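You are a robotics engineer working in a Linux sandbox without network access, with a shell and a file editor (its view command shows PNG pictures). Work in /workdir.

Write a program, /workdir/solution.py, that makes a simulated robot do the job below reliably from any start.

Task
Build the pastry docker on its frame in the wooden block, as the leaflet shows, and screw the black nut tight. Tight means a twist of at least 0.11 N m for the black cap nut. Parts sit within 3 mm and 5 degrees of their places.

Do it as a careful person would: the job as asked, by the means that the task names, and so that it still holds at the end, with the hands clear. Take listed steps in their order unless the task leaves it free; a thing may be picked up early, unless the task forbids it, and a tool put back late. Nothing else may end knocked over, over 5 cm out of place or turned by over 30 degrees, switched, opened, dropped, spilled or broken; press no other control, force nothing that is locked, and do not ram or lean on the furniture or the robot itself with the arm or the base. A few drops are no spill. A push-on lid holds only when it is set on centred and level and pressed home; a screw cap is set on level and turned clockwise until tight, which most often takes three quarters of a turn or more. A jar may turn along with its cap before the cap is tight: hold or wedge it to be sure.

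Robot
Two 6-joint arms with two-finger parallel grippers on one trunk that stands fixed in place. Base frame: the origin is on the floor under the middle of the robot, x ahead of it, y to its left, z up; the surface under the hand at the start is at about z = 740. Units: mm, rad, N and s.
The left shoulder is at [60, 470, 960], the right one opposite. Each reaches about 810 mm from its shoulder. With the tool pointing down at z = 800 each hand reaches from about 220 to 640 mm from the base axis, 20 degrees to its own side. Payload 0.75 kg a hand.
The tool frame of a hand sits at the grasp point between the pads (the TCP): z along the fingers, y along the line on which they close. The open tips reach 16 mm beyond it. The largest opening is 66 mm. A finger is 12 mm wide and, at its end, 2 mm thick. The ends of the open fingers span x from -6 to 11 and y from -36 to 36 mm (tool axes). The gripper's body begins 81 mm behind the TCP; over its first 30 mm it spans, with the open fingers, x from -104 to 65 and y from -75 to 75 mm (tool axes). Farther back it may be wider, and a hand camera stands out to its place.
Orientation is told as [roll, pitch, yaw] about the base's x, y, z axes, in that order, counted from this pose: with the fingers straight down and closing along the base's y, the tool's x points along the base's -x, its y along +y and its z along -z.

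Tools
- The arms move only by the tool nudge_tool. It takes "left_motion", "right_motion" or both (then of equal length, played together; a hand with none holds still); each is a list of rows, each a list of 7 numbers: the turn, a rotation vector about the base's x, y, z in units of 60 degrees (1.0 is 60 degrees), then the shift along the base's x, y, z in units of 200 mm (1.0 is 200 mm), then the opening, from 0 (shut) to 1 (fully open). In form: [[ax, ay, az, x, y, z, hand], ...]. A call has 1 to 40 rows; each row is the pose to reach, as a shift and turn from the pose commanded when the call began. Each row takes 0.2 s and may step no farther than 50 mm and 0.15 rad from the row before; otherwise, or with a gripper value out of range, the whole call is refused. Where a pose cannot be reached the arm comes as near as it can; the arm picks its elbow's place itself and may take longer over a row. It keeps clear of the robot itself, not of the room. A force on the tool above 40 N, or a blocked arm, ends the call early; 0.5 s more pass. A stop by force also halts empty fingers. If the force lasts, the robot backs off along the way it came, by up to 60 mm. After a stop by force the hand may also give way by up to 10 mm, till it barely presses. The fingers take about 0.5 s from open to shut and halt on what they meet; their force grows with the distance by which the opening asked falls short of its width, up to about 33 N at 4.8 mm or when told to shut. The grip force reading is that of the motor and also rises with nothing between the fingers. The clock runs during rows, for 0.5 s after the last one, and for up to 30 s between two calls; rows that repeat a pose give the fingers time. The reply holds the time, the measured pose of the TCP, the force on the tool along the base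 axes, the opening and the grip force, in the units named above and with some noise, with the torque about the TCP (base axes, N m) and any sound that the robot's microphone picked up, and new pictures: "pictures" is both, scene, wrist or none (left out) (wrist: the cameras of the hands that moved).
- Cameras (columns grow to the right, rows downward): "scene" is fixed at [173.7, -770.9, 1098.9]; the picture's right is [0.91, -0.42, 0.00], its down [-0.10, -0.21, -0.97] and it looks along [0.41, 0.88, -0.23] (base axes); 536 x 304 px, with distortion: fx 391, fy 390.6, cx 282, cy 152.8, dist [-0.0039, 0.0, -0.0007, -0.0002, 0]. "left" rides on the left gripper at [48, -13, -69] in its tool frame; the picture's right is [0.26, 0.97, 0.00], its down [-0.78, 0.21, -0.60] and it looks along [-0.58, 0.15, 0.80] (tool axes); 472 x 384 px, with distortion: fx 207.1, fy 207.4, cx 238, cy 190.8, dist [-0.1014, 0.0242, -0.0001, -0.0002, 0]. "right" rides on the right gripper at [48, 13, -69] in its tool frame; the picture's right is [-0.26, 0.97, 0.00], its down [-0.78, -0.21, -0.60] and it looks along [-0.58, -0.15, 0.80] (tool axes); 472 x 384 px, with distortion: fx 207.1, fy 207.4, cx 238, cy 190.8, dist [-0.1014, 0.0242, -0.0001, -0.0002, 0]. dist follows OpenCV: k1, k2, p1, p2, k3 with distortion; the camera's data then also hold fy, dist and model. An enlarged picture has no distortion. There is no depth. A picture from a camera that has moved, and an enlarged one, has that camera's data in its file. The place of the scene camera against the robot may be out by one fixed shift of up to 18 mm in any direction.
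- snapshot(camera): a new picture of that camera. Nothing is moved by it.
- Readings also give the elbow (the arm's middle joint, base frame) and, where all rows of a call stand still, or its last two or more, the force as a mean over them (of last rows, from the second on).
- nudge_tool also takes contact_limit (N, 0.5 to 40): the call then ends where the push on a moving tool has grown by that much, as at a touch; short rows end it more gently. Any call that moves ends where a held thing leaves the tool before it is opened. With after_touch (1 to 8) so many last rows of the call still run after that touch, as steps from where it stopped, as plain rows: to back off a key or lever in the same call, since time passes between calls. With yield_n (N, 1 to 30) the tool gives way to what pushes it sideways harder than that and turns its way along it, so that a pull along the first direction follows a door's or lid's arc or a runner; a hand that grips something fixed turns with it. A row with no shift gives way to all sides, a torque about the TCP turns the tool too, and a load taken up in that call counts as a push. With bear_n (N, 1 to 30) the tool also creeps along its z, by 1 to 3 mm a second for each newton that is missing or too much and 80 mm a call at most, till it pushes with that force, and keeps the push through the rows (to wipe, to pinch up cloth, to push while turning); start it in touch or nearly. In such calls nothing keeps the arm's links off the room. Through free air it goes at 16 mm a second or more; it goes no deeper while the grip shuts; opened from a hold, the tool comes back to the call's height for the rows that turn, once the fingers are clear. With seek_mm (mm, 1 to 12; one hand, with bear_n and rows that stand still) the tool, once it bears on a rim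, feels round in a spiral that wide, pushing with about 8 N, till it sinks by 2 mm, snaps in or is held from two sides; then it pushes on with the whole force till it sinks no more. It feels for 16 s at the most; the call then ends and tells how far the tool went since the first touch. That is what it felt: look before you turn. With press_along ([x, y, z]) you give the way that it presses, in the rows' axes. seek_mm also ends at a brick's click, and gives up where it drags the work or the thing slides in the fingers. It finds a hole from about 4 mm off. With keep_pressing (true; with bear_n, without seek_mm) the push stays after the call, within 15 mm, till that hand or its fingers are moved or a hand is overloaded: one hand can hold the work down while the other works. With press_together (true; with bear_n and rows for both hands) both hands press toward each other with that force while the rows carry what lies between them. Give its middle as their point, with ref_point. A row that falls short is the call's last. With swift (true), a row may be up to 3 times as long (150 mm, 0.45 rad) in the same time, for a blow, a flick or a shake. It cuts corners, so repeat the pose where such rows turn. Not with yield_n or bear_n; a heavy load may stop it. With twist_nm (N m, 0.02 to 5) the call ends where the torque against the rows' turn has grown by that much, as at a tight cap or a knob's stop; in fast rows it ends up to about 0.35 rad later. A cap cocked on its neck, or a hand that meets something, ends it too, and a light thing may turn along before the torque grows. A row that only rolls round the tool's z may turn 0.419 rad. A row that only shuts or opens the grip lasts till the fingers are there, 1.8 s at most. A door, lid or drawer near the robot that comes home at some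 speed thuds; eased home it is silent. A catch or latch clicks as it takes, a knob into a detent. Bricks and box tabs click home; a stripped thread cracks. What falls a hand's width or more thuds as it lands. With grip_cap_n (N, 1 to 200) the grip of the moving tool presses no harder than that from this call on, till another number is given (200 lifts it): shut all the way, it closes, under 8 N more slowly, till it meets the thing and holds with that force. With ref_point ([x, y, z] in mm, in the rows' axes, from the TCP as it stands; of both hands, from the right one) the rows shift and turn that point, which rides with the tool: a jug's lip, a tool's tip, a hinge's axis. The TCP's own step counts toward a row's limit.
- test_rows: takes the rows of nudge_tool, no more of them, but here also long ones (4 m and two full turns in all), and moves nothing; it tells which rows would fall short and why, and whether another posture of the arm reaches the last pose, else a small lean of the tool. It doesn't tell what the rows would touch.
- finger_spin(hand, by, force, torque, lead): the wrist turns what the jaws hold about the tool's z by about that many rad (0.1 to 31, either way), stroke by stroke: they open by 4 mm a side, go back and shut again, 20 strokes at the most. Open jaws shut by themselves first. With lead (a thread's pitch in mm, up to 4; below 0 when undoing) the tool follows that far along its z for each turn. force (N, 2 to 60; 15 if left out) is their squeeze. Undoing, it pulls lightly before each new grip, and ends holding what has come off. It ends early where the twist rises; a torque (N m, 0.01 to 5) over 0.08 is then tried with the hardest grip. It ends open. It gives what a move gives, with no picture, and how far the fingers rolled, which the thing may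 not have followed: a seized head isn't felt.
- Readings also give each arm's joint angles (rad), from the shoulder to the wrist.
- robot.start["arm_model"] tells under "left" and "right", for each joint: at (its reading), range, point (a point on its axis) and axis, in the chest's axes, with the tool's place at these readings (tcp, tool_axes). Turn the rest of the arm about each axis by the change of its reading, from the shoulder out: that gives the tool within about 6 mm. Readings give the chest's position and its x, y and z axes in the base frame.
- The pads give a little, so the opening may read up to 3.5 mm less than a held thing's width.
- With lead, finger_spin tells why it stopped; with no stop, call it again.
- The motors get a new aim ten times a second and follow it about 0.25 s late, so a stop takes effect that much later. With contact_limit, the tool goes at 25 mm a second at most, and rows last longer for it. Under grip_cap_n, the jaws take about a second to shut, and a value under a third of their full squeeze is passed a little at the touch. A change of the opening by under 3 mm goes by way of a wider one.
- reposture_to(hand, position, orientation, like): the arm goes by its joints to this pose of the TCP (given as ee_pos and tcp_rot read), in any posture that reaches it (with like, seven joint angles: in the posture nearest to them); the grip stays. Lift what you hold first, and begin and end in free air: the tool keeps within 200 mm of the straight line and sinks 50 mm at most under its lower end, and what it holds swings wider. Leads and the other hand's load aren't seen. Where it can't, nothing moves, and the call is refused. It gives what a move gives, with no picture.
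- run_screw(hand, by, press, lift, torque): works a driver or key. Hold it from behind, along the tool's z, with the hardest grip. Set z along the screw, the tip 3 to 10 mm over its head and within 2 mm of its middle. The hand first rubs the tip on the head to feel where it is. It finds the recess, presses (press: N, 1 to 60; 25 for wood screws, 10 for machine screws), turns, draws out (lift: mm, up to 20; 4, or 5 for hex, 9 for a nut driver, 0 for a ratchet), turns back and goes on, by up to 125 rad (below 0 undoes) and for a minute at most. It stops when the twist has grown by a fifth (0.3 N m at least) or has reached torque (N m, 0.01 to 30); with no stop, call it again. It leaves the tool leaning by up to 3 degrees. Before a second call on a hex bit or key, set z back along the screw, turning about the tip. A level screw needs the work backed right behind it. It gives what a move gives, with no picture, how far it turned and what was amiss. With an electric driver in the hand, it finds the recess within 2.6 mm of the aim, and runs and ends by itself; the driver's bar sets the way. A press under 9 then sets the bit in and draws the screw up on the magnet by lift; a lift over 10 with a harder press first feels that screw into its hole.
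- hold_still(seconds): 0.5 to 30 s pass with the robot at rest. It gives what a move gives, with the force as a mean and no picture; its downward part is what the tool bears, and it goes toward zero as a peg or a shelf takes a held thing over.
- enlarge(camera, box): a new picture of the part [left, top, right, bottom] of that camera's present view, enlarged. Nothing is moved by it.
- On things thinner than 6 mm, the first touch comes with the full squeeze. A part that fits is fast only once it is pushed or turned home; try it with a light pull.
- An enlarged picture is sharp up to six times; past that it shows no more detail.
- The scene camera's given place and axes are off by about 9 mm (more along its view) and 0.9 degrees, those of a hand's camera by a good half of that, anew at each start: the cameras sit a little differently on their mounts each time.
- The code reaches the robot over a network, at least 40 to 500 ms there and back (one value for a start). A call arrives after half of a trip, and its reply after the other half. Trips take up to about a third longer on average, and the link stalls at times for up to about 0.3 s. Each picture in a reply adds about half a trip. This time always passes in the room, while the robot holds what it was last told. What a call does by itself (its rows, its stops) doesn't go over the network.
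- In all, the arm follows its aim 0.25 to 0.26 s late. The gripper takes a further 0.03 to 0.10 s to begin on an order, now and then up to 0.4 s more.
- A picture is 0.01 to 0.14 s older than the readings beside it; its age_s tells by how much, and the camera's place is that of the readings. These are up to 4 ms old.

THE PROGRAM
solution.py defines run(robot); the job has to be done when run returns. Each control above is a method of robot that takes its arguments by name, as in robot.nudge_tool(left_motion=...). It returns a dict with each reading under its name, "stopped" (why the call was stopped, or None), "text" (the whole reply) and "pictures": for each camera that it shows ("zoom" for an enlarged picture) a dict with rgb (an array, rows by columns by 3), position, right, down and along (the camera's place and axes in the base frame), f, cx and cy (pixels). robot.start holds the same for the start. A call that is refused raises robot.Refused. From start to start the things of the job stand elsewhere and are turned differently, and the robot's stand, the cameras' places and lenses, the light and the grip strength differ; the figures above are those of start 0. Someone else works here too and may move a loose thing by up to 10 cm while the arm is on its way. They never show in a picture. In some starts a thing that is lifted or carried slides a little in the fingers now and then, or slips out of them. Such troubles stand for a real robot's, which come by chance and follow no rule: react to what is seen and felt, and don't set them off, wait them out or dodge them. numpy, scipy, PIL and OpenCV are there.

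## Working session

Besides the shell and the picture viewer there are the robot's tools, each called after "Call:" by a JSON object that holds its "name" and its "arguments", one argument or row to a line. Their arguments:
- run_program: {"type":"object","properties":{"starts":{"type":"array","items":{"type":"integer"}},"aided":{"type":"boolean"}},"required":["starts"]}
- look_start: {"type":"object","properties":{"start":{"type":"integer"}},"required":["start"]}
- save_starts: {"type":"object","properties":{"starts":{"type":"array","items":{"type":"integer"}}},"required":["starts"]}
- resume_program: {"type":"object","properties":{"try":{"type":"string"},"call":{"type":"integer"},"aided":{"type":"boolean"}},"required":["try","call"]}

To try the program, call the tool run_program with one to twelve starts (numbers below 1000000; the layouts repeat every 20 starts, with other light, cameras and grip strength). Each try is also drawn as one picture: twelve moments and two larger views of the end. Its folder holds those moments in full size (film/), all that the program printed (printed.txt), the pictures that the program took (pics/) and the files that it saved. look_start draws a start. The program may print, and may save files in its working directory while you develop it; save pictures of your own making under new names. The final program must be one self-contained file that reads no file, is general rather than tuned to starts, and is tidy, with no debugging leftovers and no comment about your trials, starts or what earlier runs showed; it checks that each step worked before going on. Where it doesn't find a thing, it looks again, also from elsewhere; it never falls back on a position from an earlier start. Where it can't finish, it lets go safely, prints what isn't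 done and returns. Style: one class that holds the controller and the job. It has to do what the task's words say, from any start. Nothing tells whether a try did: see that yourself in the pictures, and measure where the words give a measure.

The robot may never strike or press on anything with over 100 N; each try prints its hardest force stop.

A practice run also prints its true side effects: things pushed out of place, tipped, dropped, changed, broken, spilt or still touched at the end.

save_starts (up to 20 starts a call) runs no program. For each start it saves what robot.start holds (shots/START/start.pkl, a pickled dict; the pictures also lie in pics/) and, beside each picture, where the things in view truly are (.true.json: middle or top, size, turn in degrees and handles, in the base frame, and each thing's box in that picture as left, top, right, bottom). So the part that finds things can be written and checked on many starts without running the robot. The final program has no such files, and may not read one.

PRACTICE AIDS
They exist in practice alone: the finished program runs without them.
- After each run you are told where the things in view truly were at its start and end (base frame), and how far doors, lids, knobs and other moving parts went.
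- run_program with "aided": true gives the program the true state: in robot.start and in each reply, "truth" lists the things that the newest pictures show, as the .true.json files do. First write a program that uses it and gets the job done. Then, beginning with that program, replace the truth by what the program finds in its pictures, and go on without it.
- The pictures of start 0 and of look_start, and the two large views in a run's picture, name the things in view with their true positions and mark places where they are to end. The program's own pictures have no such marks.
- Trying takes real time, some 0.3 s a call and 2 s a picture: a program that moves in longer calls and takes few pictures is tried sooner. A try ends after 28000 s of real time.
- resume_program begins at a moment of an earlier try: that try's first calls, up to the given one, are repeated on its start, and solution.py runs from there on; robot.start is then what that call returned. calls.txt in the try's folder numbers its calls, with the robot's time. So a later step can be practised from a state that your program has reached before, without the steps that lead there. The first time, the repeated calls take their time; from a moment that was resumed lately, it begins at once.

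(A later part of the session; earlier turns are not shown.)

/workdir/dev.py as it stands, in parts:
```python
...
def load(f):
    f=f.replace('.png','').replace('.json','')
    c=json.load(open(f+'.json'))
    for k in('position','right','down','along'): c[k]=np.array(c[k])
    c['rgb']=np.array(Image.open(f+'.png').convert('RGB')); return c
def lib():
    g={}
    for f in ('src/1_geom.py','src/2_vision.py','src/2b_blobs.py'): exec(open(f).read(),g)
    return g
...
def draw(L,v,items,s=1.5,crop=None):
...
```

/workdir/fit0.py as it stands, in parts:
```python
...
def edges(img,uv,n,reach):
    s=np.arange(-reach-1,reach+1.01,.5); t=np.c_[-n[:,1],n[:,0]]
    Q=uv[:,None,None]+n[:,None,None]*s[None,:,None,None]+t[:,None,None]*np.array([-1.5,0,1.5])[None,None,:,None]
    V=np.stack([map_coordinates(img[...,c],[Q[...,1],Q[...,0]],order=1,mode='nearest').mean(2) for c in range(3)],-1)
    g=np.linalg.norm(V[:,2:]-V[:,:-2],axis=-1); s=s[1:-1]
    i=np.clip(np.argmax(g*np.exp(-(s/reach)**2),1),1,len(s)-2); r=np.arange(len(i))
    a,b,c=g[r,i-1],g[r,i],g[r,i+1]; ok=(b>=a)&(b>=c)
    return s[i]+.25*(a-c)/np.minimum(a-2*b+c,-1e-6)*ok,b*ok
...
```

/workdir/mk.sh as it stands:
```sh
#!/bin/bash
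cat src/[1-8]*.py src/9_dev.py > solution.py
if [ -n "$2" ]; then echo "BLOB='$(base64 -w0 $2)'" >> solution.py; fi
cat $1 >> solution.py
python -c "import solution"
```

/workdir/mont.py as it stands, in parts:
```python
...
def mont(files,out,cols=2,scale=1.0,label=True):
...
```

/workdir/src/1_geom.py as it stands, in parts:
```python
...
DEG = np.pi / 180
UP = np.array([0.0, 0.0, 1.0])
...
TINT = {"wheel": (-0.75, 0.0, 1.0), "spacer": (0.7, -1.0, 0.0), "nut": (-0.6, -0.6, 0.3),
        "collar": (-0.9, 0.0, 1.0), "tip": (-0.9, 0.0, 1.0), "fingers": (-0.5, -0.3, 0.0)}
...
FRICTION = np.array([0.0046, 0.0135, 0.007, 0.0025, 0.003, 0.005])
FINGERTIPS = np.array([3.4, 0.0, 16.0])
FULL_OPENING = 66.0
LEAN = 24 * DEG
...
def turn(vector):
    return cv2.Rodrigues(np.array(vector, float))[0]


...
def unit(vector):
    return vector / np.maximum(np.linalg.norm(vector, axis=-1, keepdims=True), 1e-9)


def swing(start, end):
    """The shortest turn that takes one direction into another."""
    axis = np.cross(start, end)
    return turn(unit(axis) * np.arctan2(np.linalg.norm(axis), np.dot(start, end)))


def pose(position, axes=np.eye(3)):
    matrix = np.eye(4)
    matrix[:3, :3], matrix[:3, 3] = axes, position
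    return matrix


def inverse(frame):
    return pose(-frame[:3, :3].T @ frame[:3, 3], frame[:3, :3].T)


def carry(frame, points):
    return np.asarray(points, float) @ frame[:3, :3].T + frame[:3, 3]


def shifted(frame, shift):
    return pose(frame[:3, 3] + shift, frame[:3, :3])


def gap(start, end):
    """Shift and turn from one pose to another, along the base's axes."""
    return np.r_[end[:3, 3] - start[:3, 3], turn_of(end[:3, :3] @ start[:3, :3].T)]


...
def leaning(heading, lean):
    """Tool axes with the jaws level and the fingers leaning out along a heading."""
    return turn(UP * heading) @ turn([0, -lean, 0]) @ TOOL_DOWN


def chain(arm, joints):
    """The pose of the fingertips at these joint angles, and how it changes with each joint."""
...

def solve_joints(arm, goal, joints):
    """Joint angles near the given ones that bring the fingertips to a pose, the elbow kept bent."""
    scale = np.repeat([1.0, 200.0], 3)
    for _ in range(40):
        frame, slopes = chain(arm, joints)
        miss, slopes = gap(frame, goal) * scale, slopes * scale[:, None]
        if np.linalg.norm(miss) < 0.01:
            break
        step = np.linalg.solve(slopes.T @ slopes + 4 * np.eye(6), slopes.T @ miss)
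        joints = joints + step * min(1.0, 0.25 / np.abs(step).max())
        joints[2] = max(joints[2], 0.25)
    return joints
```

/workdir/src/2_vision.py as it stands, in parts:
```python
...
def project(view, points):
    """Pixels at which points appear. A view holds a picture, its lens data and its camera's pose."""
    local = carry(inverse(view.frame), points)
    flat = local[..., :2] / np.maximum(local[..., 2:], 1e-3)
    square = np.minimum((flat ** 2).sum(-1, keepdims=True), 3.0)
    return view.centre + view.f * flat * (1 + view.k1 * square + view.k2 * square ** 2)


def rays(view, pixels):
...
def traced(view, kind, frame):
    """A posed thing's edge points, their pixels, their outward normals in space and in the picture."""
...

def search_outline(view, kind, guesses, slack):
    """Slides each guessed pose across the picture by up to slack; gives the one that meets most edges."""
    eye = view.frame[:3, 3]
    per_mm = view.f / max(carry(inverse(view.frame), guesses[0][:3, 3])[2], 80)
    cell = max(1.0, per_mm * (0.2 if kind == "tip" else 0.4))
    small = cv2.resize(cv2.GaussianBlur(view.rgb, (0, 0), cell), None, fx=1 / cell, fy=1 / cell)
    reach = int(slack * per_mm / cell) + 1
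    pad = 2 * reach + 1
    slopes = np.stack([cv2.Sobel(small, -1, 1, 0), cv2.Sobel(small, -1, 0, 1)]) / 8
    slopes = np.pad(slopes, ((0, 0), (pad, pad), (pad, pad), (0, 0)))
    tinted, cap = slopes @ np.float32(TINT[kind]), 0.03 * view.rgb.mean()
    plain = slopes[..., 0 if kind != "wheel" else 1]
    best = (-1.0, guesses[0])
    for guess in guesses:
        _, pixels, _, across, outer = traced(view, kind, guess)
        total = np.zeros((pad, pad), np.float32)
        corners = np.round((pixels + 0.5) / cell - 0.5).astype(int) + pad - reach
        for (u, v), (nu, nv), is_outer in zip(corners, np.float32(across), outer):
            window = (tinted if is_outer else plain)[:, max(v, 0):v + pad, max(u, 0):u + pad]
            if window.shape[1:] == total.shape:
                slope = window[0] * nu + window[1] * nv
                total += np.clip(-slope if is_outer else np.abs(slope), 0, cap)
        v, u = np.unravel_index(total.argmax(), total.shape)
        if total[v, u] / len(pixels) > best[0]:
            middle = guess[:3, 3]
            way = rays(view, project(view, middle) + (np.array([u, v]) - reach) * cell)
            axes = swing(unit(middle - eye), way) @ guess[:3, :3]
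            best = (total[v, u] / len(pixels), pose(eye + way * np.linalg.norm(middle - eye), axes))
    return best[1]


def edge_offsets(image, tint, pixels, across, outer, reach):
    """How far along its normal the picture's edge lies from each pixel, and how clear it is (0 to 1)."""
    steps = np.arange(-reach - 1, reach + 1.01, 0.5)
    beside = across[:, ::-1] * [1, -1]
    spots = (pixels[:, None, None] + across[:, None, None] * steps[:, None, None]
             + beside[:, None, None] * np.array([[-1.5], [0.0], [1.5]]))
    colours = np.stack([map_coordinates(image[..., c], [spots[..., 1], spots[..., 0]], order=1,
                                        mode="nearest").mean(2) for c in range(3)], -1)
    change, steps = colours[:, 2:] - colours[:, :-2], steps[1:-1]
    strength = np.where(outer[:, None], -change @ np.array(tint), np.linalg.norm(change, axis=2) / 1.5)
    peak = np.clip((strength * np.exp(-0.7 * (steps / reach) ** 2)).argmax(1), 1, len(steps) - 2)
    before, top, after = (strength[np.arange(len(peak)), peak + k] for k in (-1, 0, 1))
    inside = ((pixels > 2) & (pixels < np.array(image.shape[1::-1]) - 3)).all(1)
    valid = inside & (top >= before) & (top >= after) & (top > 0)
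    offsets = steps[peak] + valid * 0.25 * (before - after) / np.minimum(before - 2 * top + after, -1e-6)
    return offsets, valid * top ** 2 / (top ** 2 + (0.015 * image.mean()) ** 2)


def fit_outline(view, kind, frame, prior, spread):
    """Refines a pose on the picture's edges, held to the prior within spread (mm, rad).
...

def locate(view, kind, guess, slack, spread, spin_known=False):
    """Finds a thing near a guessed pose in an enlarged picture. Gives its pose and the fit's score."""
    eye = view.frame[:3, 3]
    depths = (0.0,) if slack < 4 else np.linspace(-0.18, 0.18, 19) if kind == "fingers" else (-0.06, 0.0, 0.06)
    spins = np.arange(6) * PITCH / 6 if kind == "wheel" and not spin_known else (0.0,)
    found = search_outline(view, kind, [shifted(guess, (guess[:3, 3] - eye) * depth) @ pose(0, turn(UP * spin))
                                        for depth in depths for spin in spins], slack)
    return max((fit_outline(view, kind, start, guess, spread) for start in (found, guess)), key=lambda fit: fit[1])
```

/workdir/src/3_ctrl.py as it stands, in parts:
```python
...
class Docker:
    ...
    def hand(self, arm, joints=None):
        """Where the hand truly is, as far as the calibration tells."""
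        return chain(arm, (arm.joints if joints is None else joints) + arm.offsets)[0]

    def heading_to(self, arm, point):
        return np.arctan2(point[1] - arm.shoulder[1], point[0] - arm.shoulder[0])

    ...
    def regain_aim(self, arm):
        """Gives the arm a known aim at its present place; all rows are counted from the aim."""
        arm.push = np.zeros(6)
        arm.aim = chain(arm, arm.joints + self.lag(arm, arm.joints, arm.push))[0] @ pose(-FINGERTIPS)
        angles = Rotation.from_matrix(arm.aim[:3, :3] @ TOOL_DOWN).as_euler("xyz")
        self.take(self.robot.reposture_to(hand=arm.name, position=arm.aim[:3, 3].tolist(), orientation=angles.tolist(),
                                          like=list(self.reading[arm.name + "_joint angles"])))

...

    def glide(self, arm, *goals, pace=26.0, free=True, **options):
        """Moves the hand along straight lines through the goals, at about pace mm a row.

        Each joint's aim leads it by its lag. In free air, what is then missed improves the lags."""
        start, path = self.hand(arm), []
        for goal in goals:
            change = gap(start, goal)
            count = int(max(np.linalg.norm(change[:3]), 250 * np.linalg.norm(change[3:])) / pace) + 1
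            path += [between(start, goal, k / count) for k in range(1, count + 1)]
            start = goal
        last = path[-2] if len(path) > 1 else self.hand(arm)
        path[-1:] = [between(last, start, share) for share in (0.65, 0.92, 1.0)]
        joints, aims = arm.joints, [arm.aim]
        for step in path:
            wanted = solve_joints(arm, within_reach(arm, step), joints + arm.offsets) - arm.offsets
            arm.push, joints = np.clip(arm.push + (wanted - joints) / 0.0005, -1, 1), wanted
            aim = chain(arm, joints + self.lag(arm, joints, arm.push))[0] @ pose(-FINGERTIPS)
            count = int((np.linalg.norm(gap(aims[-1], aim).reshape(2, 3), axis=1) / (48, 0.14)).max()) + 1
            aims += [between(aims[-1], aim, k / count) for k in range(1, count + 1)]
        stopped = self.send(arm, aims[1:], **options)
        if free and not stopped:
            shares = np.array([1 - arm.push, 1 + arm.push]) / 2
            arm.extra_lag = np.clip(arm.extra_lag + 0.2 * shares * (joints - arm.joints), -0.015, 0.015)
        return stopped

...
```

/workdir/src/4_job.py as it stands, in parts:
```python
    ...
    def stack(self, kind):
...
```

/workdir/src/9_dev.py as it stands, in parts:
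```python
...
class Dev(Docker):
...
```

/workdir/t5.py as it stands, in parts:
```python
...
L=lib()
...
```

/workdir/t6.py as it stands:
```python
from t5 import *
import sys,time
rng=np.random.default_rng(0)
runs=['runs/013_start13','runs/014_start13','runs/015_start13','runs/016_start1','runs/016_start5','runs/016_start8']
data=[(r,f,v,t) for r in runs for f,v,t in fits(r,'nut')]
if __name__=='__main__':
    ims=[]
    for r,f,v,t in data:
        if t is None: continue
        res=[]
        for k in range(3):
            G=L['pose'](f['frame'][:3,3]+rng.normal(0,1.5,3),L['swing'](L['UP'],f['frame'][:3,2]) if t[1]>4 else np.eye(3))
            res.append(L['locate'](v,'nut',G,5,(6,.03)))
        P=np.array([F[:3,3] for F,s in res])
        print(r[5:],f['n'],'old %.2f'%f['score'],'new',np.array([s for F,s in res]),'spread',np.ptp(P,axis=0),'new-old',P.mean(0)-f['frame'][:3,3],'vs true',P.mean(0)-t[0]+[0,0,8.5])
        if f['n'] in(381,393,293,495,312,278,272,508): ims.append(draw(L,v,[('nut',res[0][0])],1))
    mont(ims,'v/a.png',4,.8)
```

View /workdir/v/a.png

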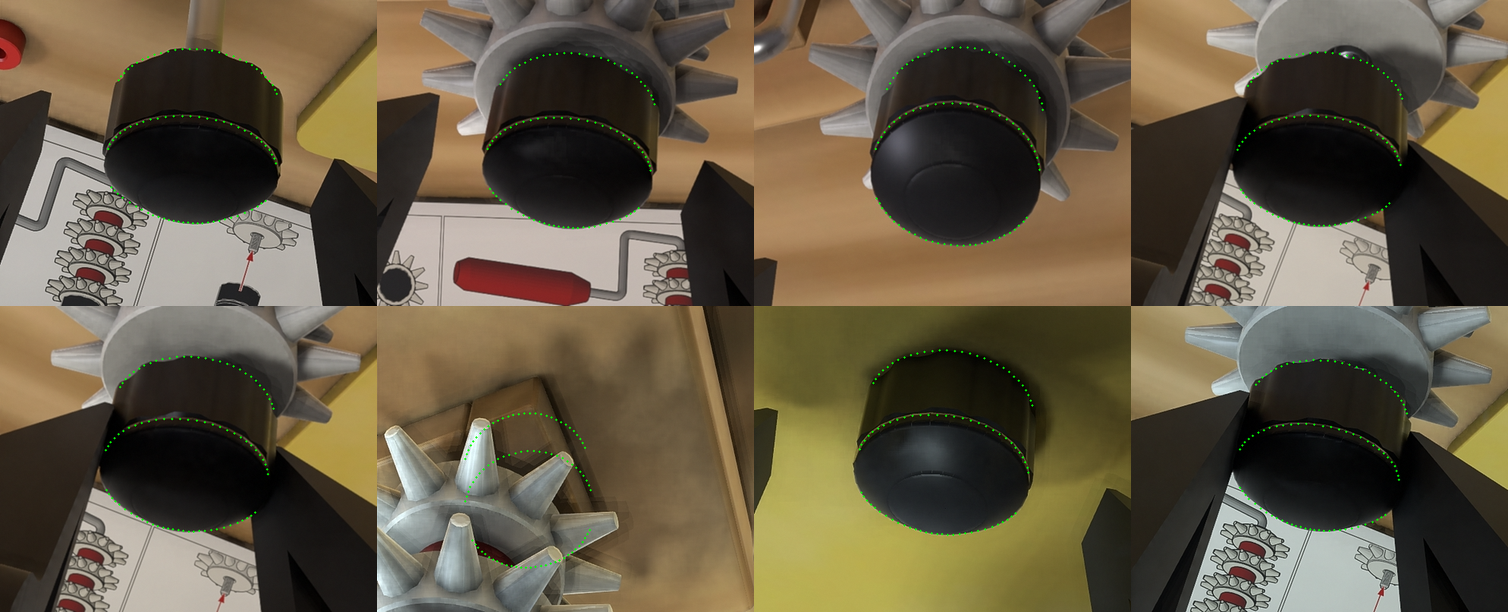

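```bash
cd /workdir && python - <<'E'
V='src/2_vision.py'; s=open(V).read()
a=s.index("def search_outline("); b=s.index("def edge_offsets(")
s=s[:a]+'''def search_outline(view, kind, guesses, slack):
    """Slides each guessed pose across the picture by up to slack, to where it meets most edges.

    Gives the poses so found, the best first."""
    eye = view.frame[:3, 3]
    per_mm = view.f / max(carry(inverse(view.frame), guesses[0][:3, 3])[2], 80)
    cell = max(1.0, per_mm * (0.2 if kind == "tip" else 0.4))
    small = cv2.resize(cv2.GaussianBlur(view.rgb, (0, 0), cell), None, fx=1 / cell, fy=1 / cell)
    reach = int(slack * per_mm / cell) + 1
    pad = 2 * reach + 1
    slopes = np.stack([cv2.Sobel(small, -1, 1, 0), cv2.Sobel(small, -1, 0, 1)]) / 8
    slopes = np.pad(slopes, ((0, 0), (pad, pad), (pad, pad), (0, 0)))
    tinted, cap = slopes @ np.float32(TINT[kind]), 0.03 * view.rgb.mean()
    plain = slopes[..., 0 if kind != "wheel" else 1]
    found = []
    for guess in guesses:
        _, pixels, _, across, outer = traced(view, kind, guess)
        total = np.zeros((pad, pad), np.float32)
        corners = np.round((pixels + 0.5) / cell - 0.5).astype(int) + pad - reach
        for (u, v), (nu, nv), is_outer in zip(corners, np.float32(across), outer):
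            window = (tinted if is_outer else plain)[:, max(v, 0):v + pad, max(u, 0):u + pad]
            if window.shape[1:] == total.shape:
                slope = window[0] * nu + window[1] * nv
                total += np.clip(-slope if is_outer else np.abs(slope), 0, cap)
        v, u = np.unravel_index(total.argmax(), total.shape)
        middle = guess[:3, 3]
        way = rays(view, project(view, middle) + (np.array([u, v]) - reach) * cell)
        axes = swing(unit(middle - eye), way) @ guess[:3, :3]
        found.append((total[v, u] / len(pixels), pose(eye + way * np.linalg.norm(middle - eye), axes)))
    return [frame for _, frame in sorted(found, key=lambda entry: -entry[0])]


'''+s[b:]
a=s.index("def locate(")
s=s[:a]+'''def locate(view, kind, guesses, slack, spread):
    """Finds a thing near one of its guessed poses in an enlarged picture. Gives its pose and the fit's score."""
    if kind == "nut":
        view = SimpleNamespace(**{**vars(view), "rgb": np.sqrt(255 * view.rgb)})
    eye = view.frame[:3, 3]
    depths = np.linspace(-0.18, 0.18, 13) if kind == "fingers" else (-0.06, -0.03, 0.0, 0.03, 0.06)
    starts = search_outline(view, kind, [shifted(guess, (guess[:3, 3] - eye) * depth)
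                                         for guess in guesses for depth in depths], slack)
    fits = [fit_outline(view, kind, start, max(guesses, key=lambda guess: guess[:3, 2] @ start[:3, 2]), spread)
            for start in starts[:3] + guesses[:1]]
    return max(fits, key=lambda fit: fit[1])
'''
open(V,'w').write(s)
E
sed -i "s/L\['locate'\](v,'nut',G,5/L['locate'](v,'nut',[G],5/" t6.py; python t6.py | awk '{print $1,$2,$6,$7,$8,$9,$10,$11,$12,$13}' | sed -n '1,5p;30,80p' | cut -c1-90 | paste - - 
cat > t7.py <<'E'
from t5 import *
import time
ims=[]
for run,pairs in (('runs/016_start1',((192,198),(192,201),(192,192))),('runs/016_start5',((None,124),(None,127),(None,247),(None,250)))):
    D={f['n']:(f,v,t) for f,v,t in fits(run,'wheel')}
    mount=pickle.load(open(run+'/log.pkl','rb'))['arms'][0]['mount']
    for a,b in pairs:
        a=a or max(n for n in D if n<b and D[n][0]['score']>.4)
        f,v,t=D[b]; H=v.frame@L['inverse'](mount); held=mount@L['inverse'](D[a][0]['cam'])@D[a][0]['frame']
        G=[H@L['pose'](held[:3,3],L['turn']([0,p*L['DEG'],0])@held[:3,:3]) for p in(0,-8,8,-16,16,-26,26,-36,36)]
        t0=time.time(); F,s=L['locate'](v,'wheel',G,6,(6,.1))
        print(run,b,round(s,2),'tilt',np.degrees(F[:2,2]),t,(L['inverse'](H)@F)[:3,3],held[:3,3],round(time.time()-t0,2)); ims.append(draw(L,v,[('wheel',F)],1))
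import os
for run in sorted(glob.glob('runs/01[026]*')):
    if not os.path.exists(run+'/log.pkl'): continue
    for f,v,t in fits(run,'fingers'):
        arm=pickle.load(open(run+'/log.pkl','rb'))['arms'][int(f['frame'][1,3]<0)]
        H=v.frame@L['inverse'](arm['nominal_mount']); F,s=L['locate'](v,'fingers',[H],14,(20,.002))
        print(run,f['n'],'old %.2f new %.2f'%(f['score'],s),(L['inverse'](H)@F)[:3,3])
mont(ims,'v/a.png',4,.8)
E
python t7.py
```

```text
013_start13 305 [0.72 0.75 0.7 ] spread [0.15 0.13 0.11]	013_start13 307 [0.75 0.74 0.76] spread [0.23 0.07 0.14] new-old
013_start13 309 [0.79 0.77 0.72] spread [1.24 0.77 0.81] new-old	013_start13 311 [0.72 0.78 0.75] spread [0.05 0.17 0.13] new-old
014_start13 307 [0.83 0.81 0.83] spread [0.23 0.13 0.15] new-old	016_start1 332 [0.79 0.82 0.81] spread [0.16 0.09 0.18] new-old
016_start1 335 [0.76 0.75 0.76] spread [0.15 0.01 0.09] new-old	016_start1 339 [0.84 0.81 0.84] spread [0.25 0.09 0.13] new-old
016_start1 342 [0.8 0.83 0.81] spread [0.18 0.06 0.1 ]	016_start1 347 [0.7 0.7 0.68] spread [0.27 0.09 0.13] new-old
016_start1 350 [0.84 0.79 0.81] spread [0.38 0.2 0.27] new-old	016_start1 354 [0.73 0.63 0.74] spread [0.57 0.07 0.33] new-old
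016_start1 358 [0.75 0.75 0.75] spread [0.12 0.04 0.06] new-old	016_start1 360 [0.77 0.79 0.8 ] spread [0.05 0.03 0.04]
016_start1 366 [0.73 0.71 0.73] spread [0.1 0.02 0.04] new-old	016_start1 372 [0.75 0.71 0.73] spread [0.19 0.02 0.1 ]
016_start1 377 [0.76 0.74 0.78] spread [0.49 0.24 0.31] new-old	016_start1 382 [0.78 0.74 0.74] spread [0.22 0.08 0.08] new-old
016_start1 387 [0.74 0.72 0.71] spread [0.63 0.12 0.34] new-old	016_start1 392 [0.76 0.81 0.77] spread [0.02 0.05 0.02] new-old
016_start1 397 [0.77 0.76 0.72] spread [0.06 0.08 0.02] new-old	016_start1 402 [0.75 0.74 0.74] spread [0.46 0.1 0.27] new-old
016_start1 407 [0.8 0.78 0.77] spread [0.29 0.15 0.19] new-old	016_start1 416 [0.76 0.81 0.82] spread [0.27 0.09 0.16] new-old
016_start1 430 [0.77 0.76 0.74] spread [0.06 0.02 0.03] new-old	016_start1 436 [0.73 0.75 0.73] spread [0.11 0.08 0.06] new-old
016_start1 442 [0.78 0.75 0.76] spread [0.15 0.11 0.1 ]	016_start1 447 [0.77 0.83 0.79] spread [0.19 0.11 0.1 ]
016_start1 452 [0.72 0.78 0.74] spread [0.06 0.04 0.08] new-old	016_start1 457 [0.75 0.75 0.76] spread [0.08 0.08 0.05] new-old
016_start1 464 [0.73 0.76 0.76] spread [0.02 0.03 0.01] new-old	016_start1 469 [0.75 0.73 0.74] spread [0.17 0.11 0.08] new-old
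016_start1 474 [0.75 0.7 0.7 ] spread [1.01 0.2 0.66]	016_start1 479 [0.75 0.71 0.76] spread [0.24 0.16 0.21] new-old
016_start1 484 [0.71 0.71 0.72] spread [0.33 0.22 0.27] new-old	016_start1 489 [0.75 0.74 0.77] spread [0.28 0.08 0.23] new-old
016_start1 495 [0.72 0.76 0.75] spread [0.09 0.03 0.05] new-old	016_start1 497 [0.8 0.81 0.79] spread [0.05 0.01 0.04] new-old
016_start1 508 [0.76 0.74 0.78] spread [0.19 0.09 0.2 ]	016_start5 364 [0.83 0.83 0.8 ] spread [0.11 0.02 0.11]
016_start5 367 [0.78 0.78 0.81] spread [0.1 0.02 0.06] new-old	016_start5 371 [0.83 0.83 0.87] spread [0.19 0.05 0.11] new-old
016_start5 374 [0.81 0.83 0.8 ] spread [0.14 0.1 0.12]	016_start5 381 [0.74 0.74 0.7 ] spread [0.15 0.09 0.08]
016_start5 384 [0.83 0.83 0.75] spread [0.25 0.07 0.14] new-old	016_start5 393 [0.73 0.73 0.46] spread [8.3 2.18 5.27] new-old
016_start8 272 [0.38 0.35 0.34] spread [0.58 0.7 1.06] new-old	016_start8 275 [0.85 0.83 0.86] spread [0.11 0.01 0.11] new-old
016_start8 278 [0.8 0.78 0.8 ] spread [0.04 0.02 0.04]	016_start8 284 [0.85 0.84 0.86] spread [0.25 0.09 0.13] new-old
016_start8 287 [0.77 0.75 0.78] spread [0.06 0.04 0.04] new-old	016_start8 293 [0.7 0.68 0.73] spread [0.1 0.1 0.05] new-old
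runs/016_start1 198 0.65 tilt [ 4.79 -8.57] (array([541.,  64., 860.]), 10.0, -59.0) [6.88 0.36 1.1 ] [6.15 0.39 1.69] 0.69
runs/016_start1 201 0.56 tilt [ 5.04 -8.41] (array([540.,  63., 910.]), 10.0, -59.0) [6.82 0.4  1.19] [6.15 0.39 1.69] 0.78
runs/016_start1 192 0.57 tilt [ 0.01 -0.11] (array([540.,  65., 911.]), 0.0, -60.0) [6.14 0.39 1.69] [6.15 0.39 1.69] 0.91
runs/016_start5 124 0.65 tilt [  6.12 -12.26] (array([542.,  64., 861.]), 14.0, -122.0) [ 6.14  0.35 -0.18] [5.03 0.45 1.11] 1.18
runs/016_start5 127 0.55 tilt [  5.45 -11.76] (array([542.,  61., 915.]), 13.0, -122.0) [5.96 0.4  0.09] [5.03 0.45 1.11] 0.73
runs/016_start5 247 0.67 tilt [  5.97 -12.89] (array([546.,  63., 862.]), 14.0, -30.0) [6.64 0.37 0.47] [5.61 0.33 1.35] 0.8
runs/016_start5 250 0.6 tilt [  6.82 -13.42] (array([542.,  64., 908.]), 15.0, -30.0) [6.58 0.37 0.6 ] [5.61 0.33 1.35] 0.76
runs/010_start12 4 old 0.94 new 0.93 [-6.8  -1.32  1.64]
runs/010_start12 22 old 0.88 new 0.91 [-1.17  0.31 -3.45]
runs/010_start5 4 old 0.77 new 0.81 [ 2.91  0.23 -5.57]
runs/010_start5 22 old 0.77 new 0.80 [-1.18  6.81  4.36]
runs/012_start13 4 old 0.91 new 0.92 [-0.39  0.08  8.57]
runs/012_start13 22 old 0.93 new 0.93 [-9.7   5.2   0.16]
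runs/012_start5 4 old 0.80 new 0.80 [ 2.92  0.25 -5.61]
runs/012_start5 22 old 0.84 new 0.93 [-1.17  6.83  4.32]
runs/016_start1 4 old 0.97 new 0.97 [-5.4   1.67  6.42]
runs/016_start1 22 old 0.84 new 0.83 [ 2.66 -2.34 -5.06]
runs/016_start3 4 old 0.91 new 0.87 [-3.46  0.97 -2.27]
runs/016_start3 22 old 0.39 new 0.79 [  4.92  -1.02 -11.9 ]
runs/016_start3 24 old 0.30 new 0.77 [  4.89  -1.01 -11.91]
runs/016_start3 26 old 0.34 new 0.69 [  4.92  -1.   -11.92]
runs/016_start3 28 old 0.38 new 0.67 [  4.92  -1.02 -11.94]
runs/016_start3 30 old 0.69 new 0.73 [  4.9   -1.   -11.85]
runs/016_start3 32 old 0.33 new 0.36 [ 1.62  2.58 -5.96]
runs/016_start3 34 old 0.35 new 0.74 [  4.92  -1.02 -11.89]
runs/016_start5 4 old 0.75 new 0.80 [ 2.92  0.25 -5.61]
runs/016_start5 22 old 0.84 new 0.90 [-1.18  6.83  4.31]
runs/016_start8 4 old 0.80 new 0.83 [ 5.24  1.1  -1.25]
runs/016_start8 22 old 0.93 new 0.93 [-2.19 -1.4   2.04]
```

View /workdir/v/a.png

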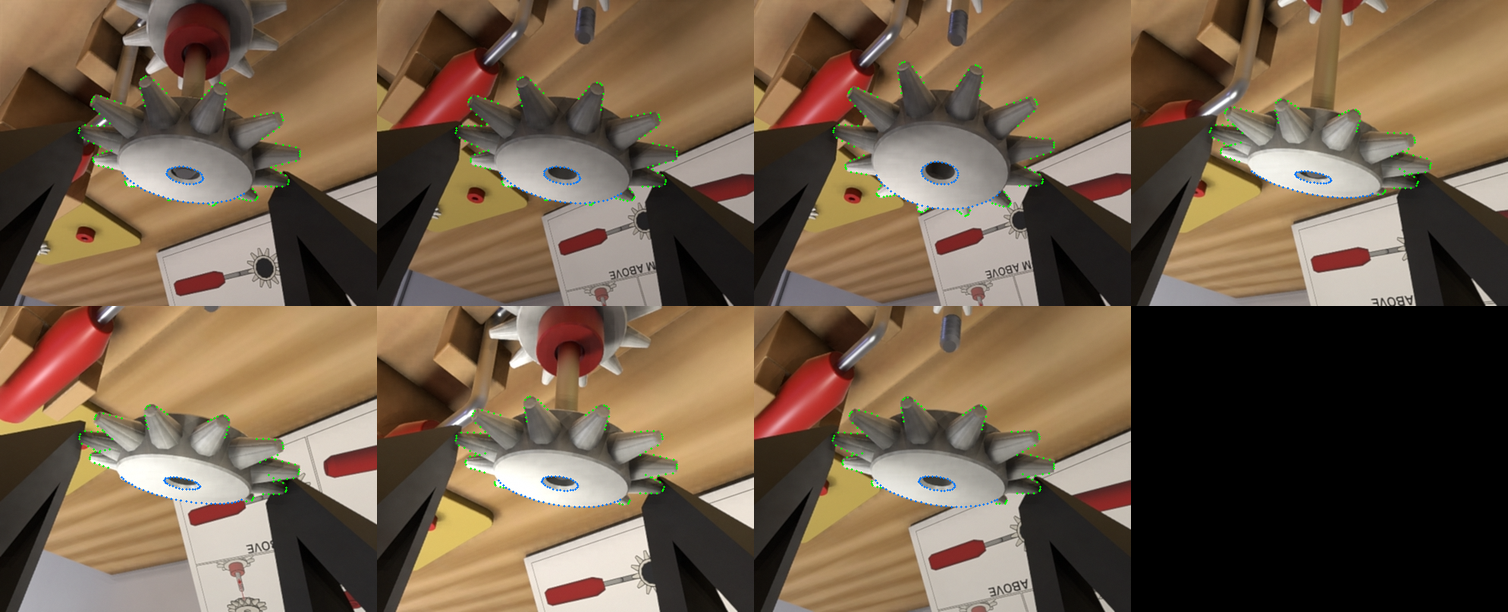

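```bash
cd /workdir && python - <<'E'
def sub(f,a,b):
    s=open(f).read(); assert s.count(a)==1,(f,a,s.count(a)); open(f,'w').write(s.replace(a,b))
G,V,B,C,J='src/1_geom.py','src/2_vision.py','src/2b_blobs.py','src/3_ctrl.py','src/4_job.py'
sub(G,'''def solve_joints(arm, goal, joints):
    """Joint angles near the given ones that bring the fingertips to a pose, the elbow kept bent."""
    scale = np.repeat([1.0, 200.0], 3)
    for _ in range(40):
        frame, slopes = chain(arm, joints)
        miss, slopes = gap(frame, goal) * scale, slopes * scale[:, None]
''','''def solve_joints(arm, goal, joints, fine=False):
    """Joint angles near the given ones that bring the fingertips to a pose, the elbow kept bent.

    A fine move minds only the position and uses only the fine joints."""
    scale = np.repeat([1.0, 0.0 if fine else 200.0], 3)
    for _ in range(40):
        frame, slopes = chain(arm, joints)
        miss, slopes = gap(frame, goal) * scale, slopes * scale[:, None] * (FINE_JOINTS if fine else 1)
''')
sub(G,"FINGERTIPS =","FINE_JOINTS = np.array([0, 1, 0, 1, 1, 0])\nFINGERTIPS =")
sub(C,"free=True, **options):","free=True, fine=False, **options):")
sub(C,"        joints, aims = arm.joints, [arm.aim]\n","        joints, aims = arm.joints, [arm.aim]\n        arm.push = arm.push * (FINE_JOINTS if fine else 1)\n")
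sub(C,"joints + arm.offsets) - arm.offsets","joints + arm.offsets, fine) - arm.offsets")
E
cat > x9.py <<'E'
def run(robot):
    d=Dev(robot); arm=d.builder; rng=np.random.default_rng(1)
    d.regain_aim(arm)
    print(arm.axes,arm.points)
    tip=np.array([536,64.5,900.]); h=d.heading_to(arm,tip); R=turn(UP*h)
    def at(z,o=0): return pose(tip+UP*z+o,leaning(h-20*DEG,LEAN))
    for k in range(12):
        fine=k%3>0
        d.glide(arm,at(40,np.r_[rng.normal(0,10,2),0])); out=[]
        for z,f in((10,0),(4,fine),(4,fine),(0,fine),(-5,fine)):
            if k%3==2 and len(out)==2: z=2.5
            j=arm.joints
            d.glide(arm,at(z),pace=26 if z==10 else 3,fine=bool(f),free=z>0); out.append(str((R.T@gap(at(z),d.hand(arm))[:3]).round(1)))
        print(k%3,*out,(gap(at(z),d.hand(arm))[3:]/DEG).round(1))
    print(arm.extra_lag*1000)
E
./mk.sh x9.py
```

```text
(no output)
```

Call:
{"name": "run_program", "arguments": {
  "starts": [5,8],
  "aided": true
}}

```text
start 5: the program ran to its end; ended at 114 s after 73 calls; force stops 0; side effects: none; picture: runs/017_start5/film.png
truly, at the start (base frame, mm): spiked wheel middle [511.0, 197.0, 754.0], turned -89.0 degrees; red spacer middle [625.0, -182.0, 754.0], turned -85.0 degrees; spiked wheel middle [511.0, -202.0, 754.0], turned -73.0 degrees; red spacer middle [624.0, 195.0, 754.0], turned -89.0 degrees; spiked wheel middle [617.0, 282.0, 754.0], turned -69.0 degrees; red spacer middle [513.0, -290.0, 754.0], turned -85.0 degrees; spiked wheel middle [622.0, -273.0, 754.0], turned -78.0 degrees; black cap nut middle [512.0, 285.0, 757.0], turned -89.0 degrees; docker frame middle [536.0, -13.0, 817.0], turned -90.0 degrees; yellow cutting board middle [569.0, -237.0, 744.0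], turned -85.0 degrees; wooden assembly block middle [536.0, 0.0, 783.0], turned -90.0 degrees; yellow cutting board middle [568.0, 238.0, 744.0], turned -89.0 degrees
truly, at the end (base frame, mm): spiked wheel middle [511.0, 197.0, 754.0], turned -89.0 degrees; red spacer middle [625.0, -182.0, 754.0], turned -85.0 degrees; spiked wheel middle [511.0, -202.0, 754.0], turned -73.0 degrees; red spacer middle [624.0, 195.0, 754.0], turned -89.0 degrees; spiked wheel middle [617.0, 282.0, 754.0], turned -69.0 degrees; red spacer middle [513.0, -290.0, 754.0], turned -85.0 degrees; spiked wheel middle [622.0, -273.0, 754.0], turned -78.0 degrees; black cap nut middle [512.0, 285.0, 757.0], turned -89.0 degrees; docker frame middle [536.0, -13.0, 817.0], turned -90.0 degrees; wooden assembly block middle [536.0, 0.0, 783.0], turned -90.0 degrees; yellow cutting board middle [568.0, 238.0, 744.0], turned -89.0 degrees; docker leaflet middle [836.0, 29.0, 873.0], turned -90.0 degrees; yellow cutting board middle [569.0, -237.0, 744.0], turned -85.0 degrees
[[ 0.    0.   -1.  ]
 [ 0.78  0.63  0.  ]
 [ 0.78  0.63  0.  ]
 [-0.62  0.78  0.06]
 [ 0.78  0.63 -0.  ]
 [ 0.01 -0.02  1.  ]] [[  59.71  470.12  912.1 ]
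 [  59.71  470.12  960.2 ]
 [ 139.75  370.46 1238.1 ]
 [ 264.71  214.81 1225.7 ]
 [ 327.25  137.03 1219.5 ]
 [ 325.74  138.73 1114.8 ]]
0 [-0.2 -2.3  0.9] [-0.9  0.3 -0.8] [-0.4  1.2 -1. ] [0.6 0.  1.8] [ 0.  -0.4 -0.7] [ 0.1 -0.2 -0.3]
1 [ 0.7 -0.  -0.9] [-1. -0. -3.] [-1.  -0.9 -1.1] [ 0.1 -0.4 -0.7] [ 0.5 -0.3  1.1] [ 0.8  1.  -0.1]
2 [ 0.5 -1.3  0.5] [0.2 1.  2.6] [-0.5 -0.   0.8] [-0.8  0.2 -0.3] [-0.1 -0.6  1.4] [0.1 0.1 0.2]
0 [ 0.5  0.4 -0.8] [-0.6  0.4  1.8] [1.5 0.5 1.9] [-1.7 -0.1 -1. ] [-0.6 -0.  -1. ] [ 0.1  0.1 -0.1]
1 [ 0.7  0.3 -2.7] [ 0.5 -0.8 -0. ] [-0.2 -0.3 -0.9] [-1.   0.3  0.1] [-0.3 -0.5  1.3] [ 0.5  0.8 -0.2]
2 [-1.2  0.2 -0.7] [ 0.4 -0.7  2.6] [ 0.1 -0.5  2.9] [ 0.3 -0.3  0.8] [-0.3  0.1 -0.8] [ 0.1  0.7 -0. ]
0 [-0.1  1.  -1.2] [-0.2  1.1  2.1] [-1.3  0.1 -2.2] [-0.9 -0.1 -0.3] [-1.   0.3 -0.5] [0.1 0.1 0.1]
1 [ 1.4 -0.8  4.8] [-1.8 -0.5 -1.6] [ 0.3 -0.2 -0.2] [ 0.3  0.5 -1.2] [ 0.4 -0.3 -0.6] [ 0.4  0.5 -0. ]
2 [-1.2 -0.1 -2.3] [-0.5 -0.8 -3.2] [-0.1 -0.6  1.5] [ 0.3 -0.1 -0.9] [ 0.9  0.3 -0. ] [0.3 0.3 0.3]
0 [-0.1 -0.8 -2.2] [ 0.3 -0.5 -1.2] [-2.5 -1.2 -2.6] [-0.3 -0.7 -1.6] [ 0.2 -0.2  3.1] [-0.1  0.1 -0.1]
1 [-0.5 -0.4 -0.4] [0.  0.1 0.7] [-0.1  0.1  0.4] [-0.  -0.8 -0.4] [ 0.1 -0.7  0.1] [0.2 0.7 0.1]
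2 [ 0.9 -2.3  2.2] [ 1.7 -0.6  2.6] [ 0.5 -0.3 -0.5] [ 0.1 -0.3  0.5] [ 0.1 -0.2  0. ] [1.3 1.  0.1]
[[-0.07 -0.47 -3.78  1.17  2.62 -0.61]
 [-1.14 -0.34 -3.61  3.59 -1.1   1.04]]

start 8: the program ran to its end; ended at 106 s after 73 calls; force stops 0; side effects: none; picture: runs/017_start8/film.png
truly, at the start (base frame, mm): spiked wheel middle [508.0, 210.0, 754.0], turned -90.0 degrees; red spacer middle [653.0, -212.0, 754.0], turned -104.0 degrees; spiked wheel middle [539.0, -194.0, 754.0], turned -92.0 degrees; red spacer middle [621.0, 205.0, 754.0], turned -90.0 degrees; spiked wheel middle [616.0, 292.0, 754.0], turned -70.0 degrees; red spacer middle [513.0, -279.0, 754.0], turned -104.0 degrees; spiked wheel middle [622.0, -297.0, 754.0], turned -97.0 degrees; black cap nut middle [511.0, 298.0, 757.0], turned -90.0 degrees; docker frame middle [536.0, -13.0, 817.0], turned -90.0 degrees; yellow cutting board middle [583.0, -246.0, 744.0], turned -104.0 degrees; wooden assembly block middle [536.0, 0.0, 783.0], turned -90.0 degrees
truly, at the end (base frame, mm): spiked wheel middle [508.0, 210.0, 754.0], turned -90.0 degrees; red spacer middle [653.0, -212.0, 754.0], turned -104.0 degrees; spiked wheel middle [539.0, -194.0, 754.0], turned -92.0 degrees; red spacer middle [621.0, 205.0, 754.0], turned -90.0 degrees; spiked wheel middle [616.0, 292.0, 754.0], turned -70.0 degrees; red spacer middle [513.0, -279.0, 754.0], turned -104.0 degrees; spiked wheel middle [622.0, -297.0, 754.0], turned -97.0 degrees; black cap nut middle [511.0, 298.0, 757.0], turned -90.0 degrees; docker frame middle [536.0, -13.0, 817.0], turned -90.0 degrees; wooden assembly block middle [536.0, 0.0, 783.0], turned -90.0 degrees; yellow cutting board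 middle [566.0, 250.0, 744.0], turned -90.0 degrees; docker leaflet middle [832.0, 26.0, 873.0], turned -93.0 degrees; yellow cutting board middle [583.0, -246.0, 744.0], turned -104.0 degrees
[[ 0.    0.   -1.  ]
 [ 0.87  0.5   0.  ]
 [ 0.87  0.5   0.  ]
 [-0.49  0.86 -0.11]
 [ 0.87  0.5  -0.  ]
 [ 0.01 -0.02  1.  ]] [[  59.91  470.02  912.2 ]
 [  59.91  470.02  960.2 ]
 [ 128.26  350.15 1233.2 ]
 [ 226.83  177.49 1254.6 ]
 [ 276.16   91.11 1265.4 ]
 [ 274.96   93.11 1160.7 ]]
0 [-0.7  0.3 -1. ] [-0.4  0.2 -1.3] [-0.3  1.3 -1.9] [-0.1 -1.  -0.9] [-0.3 -1.  -1.6] [ 0.1  0.2 -0.1]
1 [-0.2  0.3 -1.4] [-0.2 -0.4 -1.3] [ 0.1 -0.5 -1.2] [1.5 0.8 3. ] [ 0.2 -0.4  2.3] [0.2 0.4 0.4]
2 [0.7 0.5 0. ] [-1.3 -1.4 -0. ] [ 0.4  0.3 -0.9] [ 0.5 -0.2  1.6] [1.2 0.7 3.5] [0.2 0.4 0.1]
0 [-0.1  0.5  1. ] [-0.4  0.7 -0.1] [-0.5 -0.4  0.3] [ 0.3 -0.1  0.9] [ 0.   0.5 -0. ] [ 0.1 -0.  -0.1]
1 [-0.3 -0.1  0.3] [ 0.9 -0.5  1.9] [ 0.2 -0.  -0.2] [0.5 0.1 0.7] [1.7 0.5 2.8] [-0.1 -0.   0.3]
2 [-0.4  0.9 -0. ] [0.5 0.  0.5] [0.6 0.2 0.5] [-1.7 -0.8 -2.6] [ 0.1 -0.  -0.1] [ 0.4  0.7 -0.1]
0 [-0.5  0.7 -0.4] [-0.2  0.7 -0.7] [-0.4 -0.3 -1. ] [ 0.1 -0.1  1.3] [-0.2  0.1 -0.2] [-0.2  0.   0.1]
1 [-0.1 -1.2 -1. ] [1.  0.2 0.6] [ 0.7  0.1 -0.3] [-1.2 -0.4 -3.1] [-0.6  0.3 -2.9] [ 1.   0.8 -0.1]
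2 [ 0.3 -0.1  0.6] [ 1.2 -0.2  1.3] [-1.4  0.6 -3. ] [-0.8  0.6 -0.8] [-1.4 -0.4 -2.8] [ 0.6  1.2 -0.2]
0 [-0.2 -0.4  0.9] [0.1 0.2 0.7] [-0.  -0.   0.3] [-0.5  0.2 -0.6] [-0.4  0.3 -1.2] [ 0.1  0.2 -0. ]
1 [0.1 0.4 0.4] [1.  0.  1.7] [1.1 0.1 1.2] [-0.2  0.6 -0.9] [0.6 0.3 1.8] [0.3 0.5 0.3]
2 [-0.7  0.   0.7] [-0.5 -0.6 -0. ] [-0.  -0.6  0.3] [ 0.2  0.2 -0.1] [1.4 0.3 2.2] [0.3 0.3 0. ]
[[-0.54 -1.69 -4.81  2.73  3.59  3.57]
 [ 0.8   1.62 -4.17 -0.82  1.02 -0.5 ]]
```

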